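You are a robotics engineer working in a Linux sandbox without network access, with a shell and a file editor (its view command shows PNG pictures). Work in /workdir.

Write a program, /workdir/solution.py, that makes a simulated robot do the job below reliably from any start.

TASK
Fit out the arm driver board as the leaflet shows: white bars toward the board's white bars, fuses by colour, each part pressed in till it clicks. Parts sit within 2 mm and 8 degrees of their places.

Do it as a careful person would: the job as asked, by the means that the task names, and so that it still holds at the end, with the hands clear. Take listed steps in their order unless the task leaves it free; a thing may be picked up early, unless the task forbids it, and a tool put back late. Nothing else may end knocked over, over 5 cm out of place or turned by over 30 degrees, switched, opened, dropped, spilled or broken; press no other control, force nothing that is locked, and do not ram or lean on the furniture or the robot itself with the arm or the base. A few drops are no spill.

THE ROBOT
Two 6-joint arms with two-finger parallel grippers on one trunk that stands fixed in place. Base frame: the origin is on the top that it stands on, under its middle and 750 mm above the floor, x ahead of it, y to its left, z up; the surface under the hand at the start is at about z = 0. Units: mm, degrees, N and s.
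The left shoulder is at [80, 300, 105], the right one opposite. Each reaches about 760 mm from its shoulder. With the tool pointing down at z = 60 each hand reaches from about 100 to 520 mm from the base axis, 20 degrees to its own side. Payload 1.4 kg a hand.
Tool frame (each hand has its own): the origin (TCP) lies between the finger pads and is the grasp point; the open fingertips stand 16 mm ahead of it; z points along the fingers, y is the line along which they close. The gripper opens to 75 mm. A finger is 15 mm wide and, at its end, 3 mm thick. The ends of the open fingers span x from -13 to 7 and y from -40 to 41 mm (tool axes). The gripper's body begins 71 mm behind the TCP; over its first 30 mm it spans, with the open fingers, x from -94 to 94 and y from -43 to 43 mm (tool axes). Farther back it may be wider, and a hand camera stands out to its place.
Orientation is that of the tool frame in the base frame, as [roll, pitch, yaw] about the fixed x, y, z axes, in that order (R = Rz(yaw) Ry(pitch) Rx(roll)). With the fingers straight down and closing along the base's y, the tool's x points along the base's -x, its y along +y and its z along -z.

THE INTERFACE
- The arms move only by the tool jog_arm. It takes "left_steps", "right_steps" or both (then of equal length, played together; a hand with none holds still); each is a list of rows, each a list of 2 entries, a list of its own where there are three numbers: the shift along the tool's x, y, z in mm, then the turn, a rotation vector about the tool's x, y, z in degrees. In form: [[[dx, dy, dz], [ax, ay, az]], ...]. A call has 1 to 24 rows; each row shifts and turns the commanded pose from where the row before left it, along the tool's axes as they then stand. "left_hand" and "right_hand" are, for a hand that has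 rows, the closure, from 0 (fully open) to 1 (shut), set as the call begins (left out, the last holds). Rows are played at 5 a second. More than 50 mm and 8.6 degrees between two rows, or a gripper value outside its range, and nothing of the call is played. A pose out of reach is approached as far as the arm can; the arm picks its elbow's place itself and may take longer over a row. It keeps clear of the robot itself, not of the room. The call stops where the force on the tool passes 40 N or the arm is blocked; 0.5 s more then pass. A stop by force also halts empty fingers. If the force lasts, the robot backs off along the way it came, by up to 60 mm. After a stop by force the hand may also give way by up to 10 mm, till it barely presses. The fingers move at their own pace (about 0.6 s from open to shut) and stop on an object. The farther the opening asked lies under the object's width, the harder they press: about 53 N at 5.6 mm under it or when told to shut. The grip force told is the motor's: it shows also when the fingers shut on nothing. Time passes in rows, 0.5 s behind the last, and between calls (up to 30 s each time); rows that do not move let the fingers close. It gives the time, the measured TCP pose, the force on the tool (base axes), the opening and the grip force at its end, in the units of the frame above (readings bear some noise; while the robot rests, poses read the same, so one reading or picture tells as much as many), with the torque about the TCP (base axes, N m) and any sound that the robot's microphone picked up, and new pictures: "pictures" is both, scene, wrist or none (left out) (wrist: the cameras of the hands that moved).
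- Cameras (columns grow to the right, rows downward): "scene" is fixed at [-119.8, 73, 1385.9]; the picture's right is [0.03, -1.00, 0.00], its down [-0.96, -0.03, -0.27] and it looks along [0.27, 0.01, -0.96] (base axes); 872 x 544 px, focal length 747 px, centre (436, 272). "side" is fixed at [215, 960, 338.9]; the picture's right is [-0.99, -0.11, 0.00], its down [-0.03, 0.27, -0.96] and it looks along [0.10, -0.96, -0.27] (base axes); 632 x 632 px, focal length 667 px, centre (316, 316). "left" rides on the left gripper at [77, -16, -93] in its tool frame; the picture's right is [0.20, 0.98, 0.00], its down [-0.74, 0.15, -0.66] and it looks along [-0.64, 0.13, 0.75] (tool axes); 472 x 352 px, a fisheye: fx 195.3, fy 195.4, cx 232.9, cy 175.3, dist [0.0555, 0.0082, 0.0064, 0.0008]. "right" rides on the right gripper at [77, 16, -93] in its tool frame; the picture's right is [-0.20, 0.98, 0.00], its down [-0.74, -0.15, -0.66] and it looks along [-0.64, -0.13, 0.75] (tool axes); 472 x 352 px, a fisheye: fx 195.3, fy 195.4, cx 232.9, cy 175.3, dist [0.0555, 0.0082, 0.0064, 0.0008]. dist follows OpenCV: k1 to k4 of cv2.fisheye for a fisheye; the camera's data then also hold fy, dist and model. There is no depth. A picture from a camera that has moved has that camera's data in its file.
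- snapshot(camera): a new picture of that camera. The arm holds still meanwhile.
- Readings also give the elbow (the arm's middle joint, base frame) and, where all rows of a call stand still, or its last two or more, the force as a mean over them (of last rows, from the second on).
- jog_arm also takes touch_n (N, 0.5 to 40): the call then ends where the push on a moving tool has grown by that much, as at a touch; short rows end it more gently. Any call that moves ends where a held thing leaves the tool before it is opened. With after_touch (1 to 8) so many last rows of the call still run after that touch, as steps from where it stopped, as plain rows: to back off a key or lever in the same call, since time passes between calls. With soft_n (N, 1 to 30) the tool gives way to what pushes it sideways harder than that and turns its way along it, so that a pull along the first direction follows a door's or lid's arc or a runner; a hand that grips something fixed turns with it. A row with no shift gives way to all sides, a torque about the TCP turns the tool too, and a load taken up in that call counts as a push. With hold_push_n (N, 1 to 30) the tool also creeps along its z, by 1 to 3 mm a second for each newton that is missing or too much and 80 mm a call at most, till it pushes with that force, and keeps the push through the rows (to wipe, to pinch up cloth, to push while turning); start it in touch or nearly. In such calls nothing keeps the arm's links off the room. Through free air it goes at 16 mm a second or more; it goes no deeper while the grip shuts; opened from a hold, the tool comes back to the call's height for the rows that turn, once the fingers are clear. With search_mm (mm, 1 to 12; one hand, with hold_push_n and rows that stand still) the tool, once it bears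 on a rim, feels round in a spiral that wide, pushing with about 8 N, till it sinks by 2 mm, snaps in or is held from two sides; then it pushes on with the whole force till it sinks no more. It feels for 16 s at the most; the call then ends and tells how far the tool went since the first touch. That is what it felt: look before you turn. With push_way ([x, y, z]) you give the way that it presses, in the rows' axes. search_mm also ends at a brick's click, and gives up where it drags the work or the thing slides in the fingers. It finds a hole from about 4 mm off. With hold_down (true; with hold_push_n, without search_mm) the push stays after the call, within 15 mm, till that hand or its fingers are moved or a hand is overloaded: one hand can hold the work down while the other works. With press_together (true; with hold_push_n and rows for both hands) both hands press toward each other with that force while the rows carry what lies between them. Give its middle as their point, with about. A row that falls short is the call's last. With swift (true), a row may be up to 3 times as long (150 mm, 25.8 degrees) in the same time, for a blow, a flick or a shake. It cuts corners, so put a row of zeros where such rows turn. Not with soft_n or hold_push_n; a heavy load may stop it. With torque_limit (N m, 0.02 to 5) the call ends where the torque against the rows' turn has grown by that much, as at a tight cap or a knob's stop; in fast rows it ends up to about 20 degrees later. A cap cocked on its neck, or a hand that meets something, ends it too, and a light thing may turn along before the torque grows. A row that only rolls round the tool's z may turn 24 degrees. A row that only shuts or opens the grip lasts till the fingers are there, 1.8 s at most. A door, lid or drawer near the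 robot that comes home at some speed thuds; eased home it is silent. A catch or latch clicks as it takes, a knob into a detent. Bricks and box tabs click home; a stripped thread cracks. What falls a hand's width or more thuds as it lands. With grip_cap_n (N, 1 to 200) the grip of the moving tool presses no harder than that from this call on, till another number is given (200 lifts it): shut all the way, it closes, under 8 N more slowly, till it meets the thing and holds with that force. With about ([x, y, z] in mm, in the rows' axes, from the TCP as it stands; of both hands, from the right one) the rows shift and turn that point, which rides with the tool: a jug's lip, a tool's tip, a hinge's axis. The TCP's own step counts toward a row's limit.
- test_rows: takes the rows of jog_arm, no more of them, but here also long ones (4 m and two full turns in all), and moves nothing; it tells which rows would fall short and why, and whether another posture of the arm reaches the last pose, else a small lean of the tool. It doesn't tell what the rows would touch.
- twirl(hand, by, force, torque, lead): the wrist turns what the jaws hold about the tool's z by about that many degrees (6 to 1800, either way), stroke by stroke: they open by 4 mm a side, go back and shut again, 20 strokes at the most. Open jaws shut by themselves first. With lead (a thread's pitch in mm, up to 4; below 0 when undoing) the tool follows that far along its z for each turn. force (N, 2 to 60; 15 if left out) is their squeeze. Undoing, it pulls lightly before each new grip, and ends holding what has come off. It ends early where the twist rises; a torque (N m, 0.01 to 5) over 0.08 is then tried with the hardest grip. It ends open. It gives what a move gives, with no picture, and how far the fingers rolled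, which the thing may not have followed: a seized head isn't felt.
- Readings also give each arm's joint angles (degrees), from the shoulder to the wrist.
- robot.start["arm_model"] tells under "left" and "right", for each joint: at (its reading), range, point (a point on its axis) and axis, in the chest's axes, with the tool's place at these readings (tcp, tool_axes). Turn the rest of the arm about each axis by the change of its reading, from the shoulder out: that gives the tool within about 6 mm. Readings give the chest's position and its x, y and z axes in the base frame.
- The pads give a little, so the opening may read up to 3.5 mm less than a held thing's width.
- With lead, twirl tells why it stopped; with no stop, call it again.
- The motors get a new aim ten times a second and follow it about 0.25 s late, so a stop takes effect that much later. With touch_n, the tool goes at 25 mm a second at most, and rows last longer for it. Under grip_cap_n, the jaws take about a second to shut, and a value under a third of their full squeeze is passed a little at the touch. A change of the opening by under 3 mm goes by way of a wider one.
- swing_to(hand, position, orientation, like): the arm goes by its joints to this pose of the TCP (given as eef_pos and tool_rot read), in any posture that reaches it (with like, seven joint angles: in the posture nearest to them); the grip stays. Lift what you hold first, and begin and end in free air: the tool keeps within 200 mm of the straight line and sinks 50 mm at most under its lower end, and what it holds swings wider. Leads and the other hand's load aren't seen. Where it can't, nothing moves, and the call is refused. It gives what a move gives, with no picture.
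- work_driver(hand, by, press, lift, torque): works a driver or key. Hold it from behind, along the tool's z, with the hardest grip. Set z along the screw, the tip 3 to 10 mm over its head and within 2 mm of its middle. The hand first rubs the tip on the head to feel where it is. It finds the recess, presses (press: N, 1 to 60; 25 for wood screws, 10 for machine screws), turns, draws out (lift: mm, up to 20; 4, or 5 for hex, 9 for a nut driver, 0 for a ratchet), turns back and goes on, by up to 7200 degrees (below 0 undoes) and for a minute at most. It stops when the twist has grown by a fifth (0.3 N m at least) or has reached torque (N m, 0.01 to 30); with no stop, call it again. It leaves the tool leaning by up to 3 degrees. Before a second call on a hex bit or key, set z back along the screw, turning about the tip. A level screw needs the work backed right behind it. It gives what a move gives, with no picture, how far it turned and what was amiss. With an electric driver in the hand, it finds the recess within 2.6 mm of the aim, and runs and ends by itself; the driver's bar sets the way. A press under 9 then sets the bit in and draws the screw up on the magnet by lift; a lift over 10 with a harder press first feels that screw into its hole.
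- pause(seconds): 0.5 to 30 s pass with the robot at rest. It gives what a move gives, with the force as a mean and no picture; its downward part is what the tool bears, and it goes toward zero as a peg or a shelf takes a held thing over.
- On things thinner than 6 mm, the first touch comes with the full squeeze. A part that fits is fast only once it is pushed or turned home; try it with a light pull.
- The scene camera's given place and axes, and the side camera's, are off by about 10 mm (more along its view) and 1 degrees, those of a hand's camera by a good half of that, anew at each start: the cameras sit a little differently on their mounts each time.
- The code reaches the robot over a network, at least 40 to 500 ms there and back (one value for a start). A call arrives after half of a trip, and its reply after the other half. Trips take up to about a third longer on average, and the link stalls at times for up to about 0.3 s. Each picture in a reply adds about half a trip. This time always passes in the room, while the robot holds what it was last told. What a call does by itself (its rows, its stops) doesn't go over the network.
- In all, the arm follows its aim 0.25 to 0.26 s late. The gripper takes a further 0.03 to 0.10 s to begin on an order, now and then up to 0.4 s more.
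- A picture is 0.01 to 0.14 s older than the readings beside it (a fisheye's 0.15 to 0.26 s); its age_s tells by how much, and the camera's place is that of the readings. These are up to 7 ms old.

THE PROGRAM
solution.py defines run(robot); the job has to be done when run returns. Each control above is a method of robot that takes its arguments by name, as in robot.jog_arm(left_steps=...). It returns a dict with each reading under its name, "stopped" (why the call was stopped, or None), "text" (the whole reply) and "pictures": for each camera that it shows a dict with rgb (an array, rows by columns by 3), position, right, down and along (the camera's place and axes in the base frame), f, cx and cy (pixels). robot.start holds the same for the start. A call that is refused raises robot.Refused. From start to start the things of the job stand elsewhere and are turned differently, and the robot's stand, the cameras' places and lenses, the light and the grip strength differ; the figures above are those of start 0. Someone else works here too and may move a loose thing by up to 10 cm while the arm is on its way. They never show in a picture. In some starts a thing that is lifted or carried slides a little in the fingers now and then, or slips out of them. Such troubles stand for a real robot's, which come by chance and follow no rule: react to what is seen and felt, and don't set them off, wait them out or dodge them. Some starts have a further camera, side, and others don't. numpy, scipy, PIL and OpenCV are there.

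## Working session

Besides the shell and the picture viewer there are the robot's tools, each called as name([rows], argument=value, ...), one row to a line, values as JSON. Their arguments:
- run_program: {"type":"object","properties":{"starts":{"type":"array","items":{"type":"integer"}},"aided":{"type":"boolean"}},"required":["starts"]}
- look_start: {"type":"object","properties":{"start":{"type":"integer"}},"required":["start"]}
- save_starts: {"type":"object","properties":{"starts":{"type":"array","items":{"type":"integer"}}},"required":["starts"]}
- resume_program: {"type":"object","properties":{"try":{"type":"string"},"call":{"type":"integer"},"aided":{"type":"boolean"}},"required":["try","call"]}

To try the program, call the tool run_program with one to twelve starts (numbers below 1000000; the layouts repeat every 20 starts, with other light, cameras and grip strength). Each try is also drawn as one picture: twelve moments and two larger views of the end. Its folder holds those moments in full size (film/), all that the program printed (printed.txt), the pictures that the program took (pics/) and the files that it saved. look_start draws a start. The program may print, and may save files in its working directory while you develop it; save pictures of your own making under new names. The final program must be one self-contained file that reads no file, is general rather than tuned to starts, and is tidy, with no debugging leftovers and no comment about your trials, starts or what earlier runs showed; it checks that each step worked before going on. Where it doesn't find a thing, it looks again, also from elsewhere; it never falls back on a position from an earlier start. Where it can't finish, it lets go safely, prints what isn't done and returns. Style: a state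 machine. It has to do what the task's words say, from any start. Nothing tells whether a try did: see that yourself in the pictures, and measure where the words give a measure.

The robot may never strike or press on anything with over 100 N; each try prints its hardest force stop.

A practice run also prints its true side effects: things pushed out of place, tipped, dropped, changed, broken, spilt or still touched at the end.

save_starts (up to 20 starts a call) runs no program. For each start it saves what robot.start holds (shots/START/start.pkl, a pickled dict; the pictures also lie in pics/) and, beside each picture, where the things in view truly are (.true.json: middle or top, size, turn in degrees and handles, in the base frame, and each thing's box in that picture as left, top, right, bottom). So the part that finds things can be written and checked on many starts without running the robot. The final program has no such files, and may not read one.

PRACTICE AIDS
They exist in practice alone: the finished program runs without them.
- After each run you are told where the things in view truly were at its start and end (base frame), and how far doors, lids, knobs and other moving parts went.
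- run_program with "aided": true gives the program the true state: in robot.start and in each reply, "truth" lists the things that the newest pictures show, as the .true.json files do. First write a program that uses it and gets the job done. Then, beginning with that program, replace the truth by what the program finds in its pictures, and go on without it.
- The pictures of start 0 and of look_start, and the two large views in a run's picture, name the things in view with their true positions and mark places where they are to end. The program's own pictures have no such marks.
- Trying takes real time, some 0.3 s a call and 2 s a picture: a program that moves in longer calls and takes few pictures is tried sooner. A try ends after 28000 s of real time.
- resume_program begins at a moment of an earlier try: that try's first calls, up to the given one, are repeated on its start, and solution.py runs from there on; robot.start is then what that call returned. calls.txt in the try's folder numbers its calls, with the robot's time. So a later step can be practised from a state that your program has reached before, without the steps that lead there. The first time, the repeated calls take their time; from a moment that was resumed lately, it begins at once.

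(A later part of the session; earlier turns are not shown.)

View /workdir/tmp/a.png

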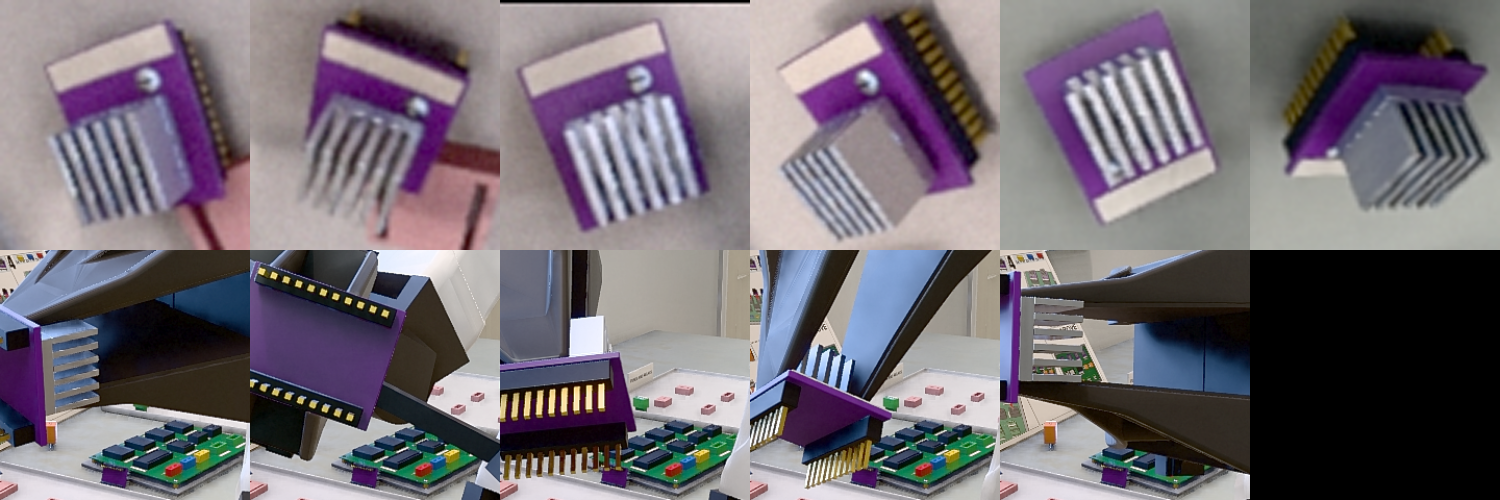

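```bash
cd /workdir; ls; ls src dev tmp runs; wc -l src/*.py
```

```text
build.sh
dev
mont.py
pics
runs
shots
solution.py
src
start0
tmp
use.sh
dev:
__pycache__
aid.py
aid2.py
base.py
boardm.py
e1.py
e2.py
e3.py
e4.py
fingerm.py
off.py
ref.py
refine.py
sol.py
vis.py
viz.py

runs:
002_start2
003_start16
004_start0
005_start2
006_start2
007_start17
007_start2
007_start5
008_start2
009_start2
010_start10
010_start13
010_start17
010_start19
010_start3
010_start5

src:
a_geometry.py
b_vision.py
c_models.py
d_arm.py
e_room.py
f_find.py

tmp:
B1.pkl
DRV.pkl
F1.pkl
TF.pkl
TM.pkl
a.png
b.png
bres.pkl
c1.py
cl.py
f.py
f2.py
g.py
h.py
it.pkl
items.pkl
k.py
k2.py
kin.py
kin2.py
kin3.py
kinD.pkl
lag.py
o0
o1
r1.py
r2.py
sc0.png
sc12.png
sc16.png
sc4.png
sc8.png
sh.py
t.py
  150 src/a_geometry.py
  306 src/b_vision.py
  119 src/c_models.py
  302 src/d_arm.py
  187 src/e_room.py
  198 src/f_find.py
 1262 total
```

```bash
cd /workdir; cat src/a_geometry.py src/b_vision.py
```

```text
"""Fits out the arm driver board with its thirteen parts, in the leaflet's order.

Everything is seen with the hand cameras, by matching rendered models to the
pictures.  Units are mm and radians; poses are 4 x 4 matrices.
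"""
import copy
import itertools
from dataclasses import dataclass, field

import cv2
import numpy as np
from scipy.spatial import ConvexHull
from scipy.spatial.transform import Rotation

DEG = np.pi / 180
SIDES = ("left", "right")


# ------------------------------------------------------------------ geometry

def rot(axis, angle):
    """Rotation matrices about a coordinate axis."""
    angle = np.asarray(angle, float)
    i, j = (axis + 1) % 3, (axis + 2) % 3
    R = np.zeros(angle.shape + (3, 3))
    R[..., axis, axis] = 1
    R[..., i, i] = R[..., j, j] = np.cos(angle)
    R[..., j, i] = np.sin(angle)
    R[..., i, j] = -R[..., j, i]
    return R


def pose(R=np.eye(3), p=(0, 0, 0)):
    R, p = np.asarray(R, float), np.asarray(p, float)
    T = np.zeros(np.broadcast_shapes(R.shape[:-2], p.shape[:-1]) + (4, 4))
    T[..., :3, :3], T[..., :3, 3], T[..., 3, 3] = R, p, 1
    return T


def shift(x=0.0, y=0.0, z=0.0):
    return pose(p=(x, y, z))


def flat_pose(x, y, yaw, z=0.0):
    return pose(rot(2, yaw), np.stack(np.broadcast_arrays(x, y, z), -1))


def yaw_of(T):
    return np.arctan2(T[..., 1, 0], T[..., 0, 0])


def inv(T):
    R = np.swapaxes(T[..., :3, :3], -1, -2)
    return pose(R, -(R @ T[..., :3, 3:])[..., 0])


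def apply(T, points):
    """Points (n x 3) carried by one pose or by each of many."""
    return np.asarray(points, float) @ np.swapaxes(T[..., :3, :3], -1, -2) + T[..., None, :3, 3]


def exp6(v):
    """Pose from a shift and a rotation vector."""
    v = np.asarray(v, float)
    R = Rotation.from_rotvec(v[..., 3:].reshape(-1, 3)).as_matrix()
    return pose(R.reshape(v.shape[:-1] + (3, 3)), v[..., :3])


def log6(T):
    turn = Rotation.from_matrix(T[..., :3, :3].reshape(-1, 3, 3)).as_rotvec()
    return np.concatenate([T[..., :3, 3], turn.reshape(T.shape[:-2] + (3,))], -1)


def gap_between(A, B):
    """Distance and angle between two poses."""
    v = log6(inv(A) @ B)
    return np.linalg.norm(v[..., :3], axis=-1), np.linalg.norm(v[..., 3:], axis=-1)


def blend(A, B, shares):
    """Poses on the straight way from A to B."""
    return A @ exp6(np.multiply.outer(shares, log6(inv(A) @ B)))


def spread(mm, degrees):
    """Standard deviations of a pose."""
    return np.r_[np.broadcast_to(mm, 3), np.broadcast_to(degrees, 3) * DEG]


# ---------------------------------------------------------------- kinematics

ARM_FOOT = {"left": (60, 300, 0), "right": (60, -300, 0)}
JOINT_AXES = (2, 1, 1, 1, 0, 2)
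JOINT_STEPS = ((0, 0, 105), (20, 0, 0), (0, 0, 264), (245, 0, 60), (0, 0, -74), (0, 0, 0))
JOINT_RANGE = DEG * np.array([(-148, 148), (-88, 118), (-88, 85), (-178, -2), (-88, 88), (-118, 118)])
LINK_MASSES = ((1, 1.2, (0, 0, 132)), (2, 1.0, (120, 0, 55)), (3, 0.46, (50, 0, -55)),
               (4, 0.35, (0, 0, -5)), (5, 0.65, (-5, 0, -85)))
DOWN = np.diag([-1.0, 1.0, -1.0])
WRIST_IN_TOOL = np.array([-44, 0, -166.3])


def links(side, q):
    """Nominal frames of the six joints and of the tool."""
    q = np.asarray(q, float)
    frames = [pose(p=ARM_FOOT[side])]
    for j in range(6):
        frames.append(frames[-1] @ pose(rot(JOINT_AXES[j], q[..., j]), JOINT_STEPS[j]))
    return frames[1:] + [frames[-1] @ pose(DOWN, WRIST_IN_TOOL)]


def forward(side, q):
    return links(side, q)[-1]


def inverse(side, T):
    """Joint angles for nominal tool poses, and the margin to the end of their range."""
    R = T[..., :3, :3]
    wrist = T[..., :3, 3] + R @ WRIST_IN_TOOL - ARM_FOOT[side]
    q1 = np.arctan2(wrist[..., 1], wrist[..., 0])
    M = rot(2, -q1) @ R @ DOWN
    pitch = np.arctan2(M[..., 0, 2], M[..., 2, 2])
    q5 = -np.arcsin(np.clip(M[..., 1, 2], -1, 1))
    q6 = np.arctan2(M[..., 1, 0], M[..., 1, 1])
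    out = np.hypot(wrist[..., 0], wrist[..., 1]) - 20 + 74 * np.sin(pitch)
    up = wrist[..., 2] - 105 + 74 * np.cos(pitch)
    span, upper, fore = np.hypot(out, up), 264, np.hypot(245, 60)
    bend = np.arccos(np.clip((span ** 2 + upper ** 2 - fore ** 2) / (2 * span * upper), -1, 1))
    q2 = np.arctan2(out, up) - bend
    q23 = np.arctan2(60, 245) - np.arctan2(up - upper * np.cos(q2), out - upper * np.sin(q2))
    q = np.stack([q1, q2, q23 - q2, pitch - q23, q5, q6], -1)
    margin = np.minimum(q - JOINT_RANGE[:, 0], JOINT_RANGE[:, 1] - q).min(-1)
    return q, np.minimum(margin, (upper + fore - span) / 200)


def gravity_load(q):
    """Rough torque of the arm's own weight on each joint, in N m."""
    frames = links("left", q)
    load = np.zeros(np.shape(q))
    for link, mass, centre in LINK_MASSES:
        point = apply(frames[link], [centre])[..., 0, :]
        for j in range(link + 1):
            lever, axis = point - frames[j][..., :3, 3], frames[j][..., :3, JOINT_AXES[j]]
            load[..., j] += mass * 0.00981 * (lever[..., 0] * axis[..., 1] - lever[..., 1] * axis[..., 0])
    return load


def tool_pose(p, yaw=0.0, pitch=0.0, roll=0.0):
    """Tool at p; with all angles at zero it points down, the camera toward the robot."""
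    return pose(rot(2, yaw) @ rot(1, pitch) @ rot(0, roll) @ DOWN, p)


# ----------------------------------------------------------- render and match

def box(material, x, y, z):
    return material, np.array(list(itertools.product(x, y, z)), float)


def block(material, x, y, length, width, z0, z1):
    return box(material, (x - length / 2, x + length / 2), (y - width / 2, y + width / 2), (z0, z1))


def disc(material, x, y, radius, z0, z1):
    angles = (np.arange(8) + 0.5) * np.pi / 4
    return material, np.array([(x + radius * np.cos(a), y + radius * np.sin(a), z) for a in angles for z in (z0, z1)])


def hull_planes(corners):
    planes = ConvexHull(corners).equations
    return planes[np.unique(planes.round(4) + 0.0, axis=0, return_index=True)[1]]


class Model:
    """Convex solids.  Faces of one material that look the same way form a region of one colour."""

    def __init__(self, solids):
        self.regions, self.spans, self.starts = [], [], []
        planes, ids, points = [], [], []
        for material, corners in solids:
            faces, size = hull_planes(corners), np.ptp(corners, axis=0)
            self.spans.append((len(planes), len(planes) + len(faces)))
            for face in faces:
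                axis = int(np.abs(face[:3]).argmax())
                region = (material, axis, 1 if face[axis] > 0 else -1)
                if size.min() < 0.35:
                    region = (material, int(size.argmin()), 1)
                if region not in self.regions:
                    self.regions.append(region)
                planes.append(face)
                ids.append(self.regions.index(region))
            if size.max() > 45:  # long edges bend in a fisheye picture
                i, j = np.triu_indices(len(corners), 1)
                corners = np.vstack([corners] + [corners[i] * t + corners[j] * (1 - t) for t in (0.2, 0.4, 0.6, 0.8)])
            self.starts.append(sum(map(len, points)))
            points.append(corners)
        self.planes, self.ids, self.points = np.array(planes), np.array(ids), np.vstack(points)
        self.paint = np.array([PAINT[name.split(":")[0]] for name, _, _ in self.regions]) / 255
        self.facing = np.array([sign * np.eye(3)[axis] for _, axis, sign in self.regions])

    def colours(self, T):
        """The colour to expect of each region under light from above."""
        return self.paint * (0.72 + 0.28 * self.facing @ T[2, :3])[:, None]


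class View:
    """A fisheye picture and the pose of its camera."""

    BLUR = 0.85

    def __init__(self, picture, T):
        self.image, self.T, self.scenery = picture["rgb"].astype(np.float32) / 255, T, []
        self.focal = np.array([picture["f"], picture["fy"]])
        self.centre = np.array([picture["cx"], picture["cy"]])
        self.angles = np.linspace(0, 2.2, 600)
        self.radii = self.angles * np.polyval(list(picture["dist"][::-1]) + [1], self.angles ** 2)
        height, width = self.image.shape[:2]
        self.size = np.array([width, height])
        u, v = np.meshgrid(np.arange(width), np.arange(height))
        self.valid = (np.hypot(u - width / 2, v - height / 2) < width / 2 - 8).astype(np.float32)
        pixels = self.image[::4, ::4]
        bare = (np.ptp(pixels, axis=-1) < 0.16 * pixels.max(-1)) & (pixels.min(-1) > 0.2)
        bare &= np.tensordot(T[2, :3], self.rays(u[::4, ::4], v[::4, ::4]), 1) < -0.3
        if bare.sum() > 300:
            self.image *= 0.65 / np.median(pixels[bare])

    def project(self, points):
        """Pixels of points given in the camera's frame."""
        r = np.hypot(points[..., 0], points[..., 1]) + 1e-9
        radius = np.interp(np.arctan2(r, points[..., 2]), self.angles, self.radii)
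        return points[..., :2] * (radius / r)[..., None] * self.focal + self.centre

    def pixels(self, points):
        """Pixels of points given in the world."""
        return self.project((points - self.T[:3, 3]) @ self.T[:3, :3])

    def rays(self, u, v):
        x, y = (u - self.centre[0]) / self.focal[0], (v - self.centre[1]) / self.focal[1]
        r = np.hypot(x, y) + 1e-9
        angle = np.interp(r, self.radii, self.angles)
        return np.stack([x * np.sin(angle) / r, y * np.sin(angle) / r, np.cos(angle)])

    def sample(self, points, image=None):
        """Colours at a grid of world points, and where they are valid."""
        at = self.pixels(points).astype(np.float32)
        source = self.image if image is None else image
        return cv2.remap(source, at, None, cv2.INTER_LINEAR), cv2.remap(self.valid, at, None, cv2.INTER_LINEAR) > 0.99

    def hide(self, model, T, margin):
        """A copy of the view in which a model, grown by some pixels, is masked out."""
        mask = np.zeros(self.valid.shape, np.uint8)
        for corners in np.split(self.pixels(apply(T, model.points)), model.starts[1:]):
            cv2.fillConvexPoly(mask, cv2.convexHull(corners.round().astype(np.int32)), 1)
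        view = copy.copy(self)
        view.valid = self.valid * (1 - cv2.dilate(mask, np.ones((2 * margin + 1,) * 2, np.uint8)))
        return view

    def share_seen(self, points):
        return self.sample(points[None])[1].mean()


def smooth(image, sigma):
    size = 2 * int(2.6 * sigma + 0.5) + 1
    return cv2.GaussianBlur(image, (size, size), sigma, borderType=cv2.BORDER_REPLICATE).reshape(image.shape)


def fill(image, known):
    """Spreads the known pixels into the rest."""
    weight = known.astype(np.float32)[..., None] + 1e-9
    both = np.concatenate([image * weight, weight], -1)
    total = both + both.mean((0, 1)) * 1e-5
    for k, sigma in enumerate((1.2, 3, 8)):
        total += smooth(both, sigma) * 0.03 ** (k + 1)
    return total[..., :3] / total[..., 3:]


class Patch:
    """The part of a view around some world points, in cells of `step` pixels with 2 x 2 rays each."""

    FINE = 2

    def __init__(self, view, points, margin, step=1):
        at = view.pixels(points)
        low = np.clip(at.min(0) - margin, 0, view.size - 4 * step).astype(int)
        high = np.clip(at.max(0) + margin, low + 4 * step, view.size).astype(int)
        self.view, self.step, self.low = view, step, low
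        self.width, self.height = width, height = (high - low) // step
        cut = np.s_[low[1]:low[1] + height * step, low[0]:low[0] + width * step]
        self.image = cv2.resize(view.image[cut], (width, height), interpolation=cv2.INTER_AREA)
        self.valid = cv2.resize(view.valid[cut], (width, height), interpolation=cv2.INTER_AREA)
        self.blur = view.BLUR / step
        if step > 1:
            self.image, self.blur = smooth(self.image, 0.7), np.hypot(self.blur, 0.7)
        j, i = np.meshgrid(np.arange(width * self.FINE), np.arange(height * self.FINE))
        self.cell = i // self.FINE * width + j // self.FINE
        u = low[0] - 0.5 + (j + (i * 0.382 + 0.2) % 1) * step / self.FINE
        v = low[1] - 0.5 + (i + (j * 0.382 + 0.7) % 1) * step / self.FINE
        self.rays = view.rays(u, v).astype(np.float32)
        self.set_scenery(())

    def set_scenery(self, scenery):
        """Renders the (model, pose) pairs that stay put while another model is matched."""
        self.near, self.label = np.zeros(self.cell.shape, np.float32), np.zeros(self.cell.shape, np.int32)
        self.colours = np.zeros((1, 3))
        for model, T in scenery:
            self.cast(model, T, self.near, self.label, len(self.colours))
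            self.colours = np.vstack([self.colours, model.colours(T)])

    def backdrops(self, scenery):
        """The scenery in its paint, several times and a little shifted; where there is none, the table."""
        self.set_scenery(scenery)
        self.colours[0] = np.array(PAINT["table"]) / 255
        image = self.colours.astype(np.float32)[self.label[::self.FINE, ::self.FINE]]
        return [np.roll(image, way, (0, 1)) for way in ((0, 0), (-2, -1), (1, -2), (2, 1), (-1, 2))]

    def cast(self, model, T, near, label, first):
        """Draws region numbers from `first` on into label, and inverse distances into near."""
        T = inv(self.view.T) @ T
        normals = model.planes[:, :3] @ T[:3, :3].T
        offsets = normals @ T[:3, 3] - model.planes[:, 3]
        scaled = (normals / np.where(abs(offsets) < 1e-6, 1e-6, offsets)[:, None]).astype(np.float32)
        at = (self.view.project(apply(T, model.points)) - self.low + 0.5) * self.FINE / self.step
        lows = np.clip(np.minimum.reduceat(at, model.starts) - 2, 0, near.shape[::-1]).astype(int).tolist()
        highs = np.clip(np.maximum.reduceat(at, model.starts) + 3, 0, near.shape[::-1]).astype(int).tolist()
        for (a, b), (x0, y0), (x1, y1) in zip(model.spans, lows, highs):
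            if x1 <= x0 or y1 <= y0:
                continue
            front = offsets[a:b] < 0
            if not front.any():
                continue
            rays = self.rays[:, y0:y1, x0:x1].reshape(3, -1)
            entries = scaled[a:b][front] @ rays
            entry = entries.min(0)
            hit = np.flatnonzero((entry > near[y0:y1, x0:x1].ravel()) & (entry > (scaled[a:b][~front] @ rays).max(0)))
            y, x = np.divmod(hit, x1 - x0)
            near[y + y0, x + x0] = entry[hit]
            label[y + y0, x + x0] = first + model.ids[a:b][front][entries[:, hit].argmin(0)]


class Match:
    """How well a model at pose T explains a patch, with the colours of its regions left free."""

    def __init__(self, patch, model, T, stiffness=1.0):
        self.patch, self.model, self.T = patch, model, T
        self.noise, self.band = (0.06, 3) if patch.step == 1 else (0.1, 5)
        self.near, label = patch.near.copy(), patch.label.copy()
        patch.cast(model, T, self.near, label, len(patch.colours))
        expected = np.vstack([patch.colours, model.colours(T)])
        present = np.bincount(label.ravel(), minlength=len(expected)) > 0
        present[0] = True
        self.used = np.flatnonzero(present)
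        self.label = (np.cumsum(present) - 1)[label]
        self.own = self.used >= len(patch.colours)
        count = len(self.used)
        shares = np.bincount((patch.cell * count + self.label).ravel(), minlength=patch.valid.size * count)
        shares = smooth(shares.astype(np.float32).reshape(patch.height, patch.width, -1) / patch.FINE ** 2, patch.blur)
        self.cover = shares[..., self.own].sum(-1)
        self.area = (self.cover * patch.valid).sum()
        bare = (shares[..., 0] > 0.97) & (patch.valid > 0.9)
        if patch.step == 1 or not bare.any():
            self.ground = fill(patch.image, bare)
        else:
            self.ground = np.broadcast_to(np.median(patch.image[bare], 0), patch.image.shape)
        self.shares, seen = shares, (patch.image - shares[..., :1] * self.ground).reshape(-1, 3)
        shares, valid = shares[..., 1:].reshape(len(seen), -1), patch.valid.ravel()
        self.expected, weight = expected[self.used[1:]], valid
        for _ in range(2):
            weighted = shares * weight[:, None]
            self.colours = np.linalg.solve(weighted.T @ shares + stiffness * np.eye(count - 1),
                                           weighted.T @ seen + stiffness * self.expected).astype(np.float32)
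            rest = seen - shares @ self.colours
            weight = valid / (1 + (rest ** 2).sum(1) / (3 * self.noise) ** 2)
        self.areas, self.rest = valid @ shares, rest.reshape(patch.image.shape)
        self.trust = weight.reshape(patch.height, patch.width, 1)
        self.detail = self.high_pass(self.rest)
        error = (self.detail ** 2).sum(-1).ravel() / self.noise ** 2
        self.weight, self.cost = valid / (1 + error), valid @ np.log1p(error)

    def high_pass(self, image):
        """Takes out slow changes of light, such as shadows and sheen."""
        return image - smooth(image * self.trust, self.band) / (smooth(self.trust, self.band) + 1e-4)

    def agreement(self):
        """How well the picture's fine edges correlate with those of the model in its paint."""
        valid = self.patch.valid[..., None]
        painted = self.shares[..., 1:] @ self.expected.astype(np.float32) + self.shares[..., :1] * self.ground
        drawn, seen = ((x - smooth(x * valid, 2) / (smooth(valid, 2) + 1e-4)) * valid for x in (painted, self.patch.image))
        edges = smooth(np.abs(np.gradient(self.shares[..., self.own], axis=(0, 1))).sum((0, 3)), 1)
        weight = np.minimum(edges / 0.3, 1)[..., None]
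        return (weight * drawn * seen).sum() / np.sqrt((weight * drawn ** 2).sum() * (weight * seen ** 2).sum() + 1e-9)

    def slopes(self):
        """Change of the picture with a step of the pose in the model's own frame."""
        patch = self.patch
        T = inv(patch.view.T) @ self.T
        label, near, cell, width = self.label.ravel(), self.near.ravel(), patch.cell.ravel(), self.label.shape[1]
        table, ground = np.vstack([(0, 0, 0), self.colours]).astype(np.float32), self.ground.reshape(-1, 3)
        slopes = np.zeros(patch.valid.size * 18)
        for axis, stride in enumerate((1, width)):
            a = np.flatnonzero(label[:-stride] != label[stride:])
            a = a[a % width < width - 1]
            front = np.where(near[a] > near[a + stride], a, a + stride)
            a, front = a[self.own[label[front]]], front[self.own[label[front]]]
            b = a + stride
            points = (patch.rays.reshape(3, -1)[:, front] / near[front]).T.astype(float)
            at = patch.view.project(points + 0.01 * np.vstack([(0, 0, 0), T[:3, :3].T])[:, None])[..., axis]
            flow = (at[1:] - at[0]).T * 100 / (patch.step * patch.FINE)
            flow = np.hstack([flow, np.cross(apply(inv(T), points), flow)])
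            before, after = (np.where(label[i, None] == 0, ground[cell[i]], table[label[i]]) for i in (a, b))
            change = ((before - after)[:, :, None] * flow[:, None, :]).ravel() / 2
            for i in (a, b):
                slopes += np.bincount((cell[i][:, None] * 18 + np.arange(18)).ravel(), change, slopes.size)
        slopes = slopes.astype(np.float32).reshape(patch.height, patch.width, 18)
        return self.high_pass(smooth(slopes, patch.blur)).reshape(-1, 6)

    def normal_equations(self):
        slopes = self.slopes()
        weighted = slopes * np.repeat(self.weight, 3)[:, None] / self.noise ** 2
        return (weighted.T @ slopes).astype(float), (weighted.T @ self.detail.ravel()).astype(float)


@dataclass
class Fit:
    T: np.ndarray
    information: np.ndarray
    matches: list

    @property
    def agreement(self):
        return np.average([match.agreement() for match in self.matches],
                          weights=[np.sqrt(match.area) + 1e-6 for match in self.matches])


def fit(views, model, T, sigma, levels=((2, 5), (1, 5)), scenery=(), stiffness=1.0, wobble=0.0):
    """Moves a model from T until it matches the views, coarse to fine.

    Sigma tells how far it may be from T, in its own axes; each camera may be off by about `wobble`.
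    """
    start, prior = T, np.diag(1 / sigma ** 2) if sigma.ndim == 1 else np.linalg.inv(sigma)
    play, offsets = np.diag(spread(wobble, 0.3 * wobble) ** 2), np.zeros((len(views), 6))
    for step, rounds in levels:
        patches = [Patch(view, apply(T, model.points), 7 * step, step) for view in views]
        for patch in patches:
            patch.set_scenery([*scenery, *patch.view.scenery])
        for _ in range(rounds):
            matches = [Match(patch, model, T @ exp6(offset), stiffness) for patch, offset in zip(patches, offsets)]
            normals, pulls = map(np.array, zip(*(match.normal_equations() for match in matches)))
            yields = np.linalg.inv(np.eye(6) + normals @ play)
            pulls = 1.3 * pulls + np.einsum("nij,nj->ni", normals, offsets)
            information = (yields @ normals).sum(0)
            move = np.linalg.solve(information + prior,
                                   np.einsum("nij,nj->i", yields, pulls) + prior @ log6(inv(T) @ start))
            T, before = T @ exp6(move), offsets
            offsets = np.einsum("nij,nj->ni", play @ yields, pulls - normals @ move)
            change = move + offsets - before
            if np.einsum("ni,nij,nj", change, normals, change) < 0.5 * len(views):
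                break
    return Fit(T, information, matches)
```

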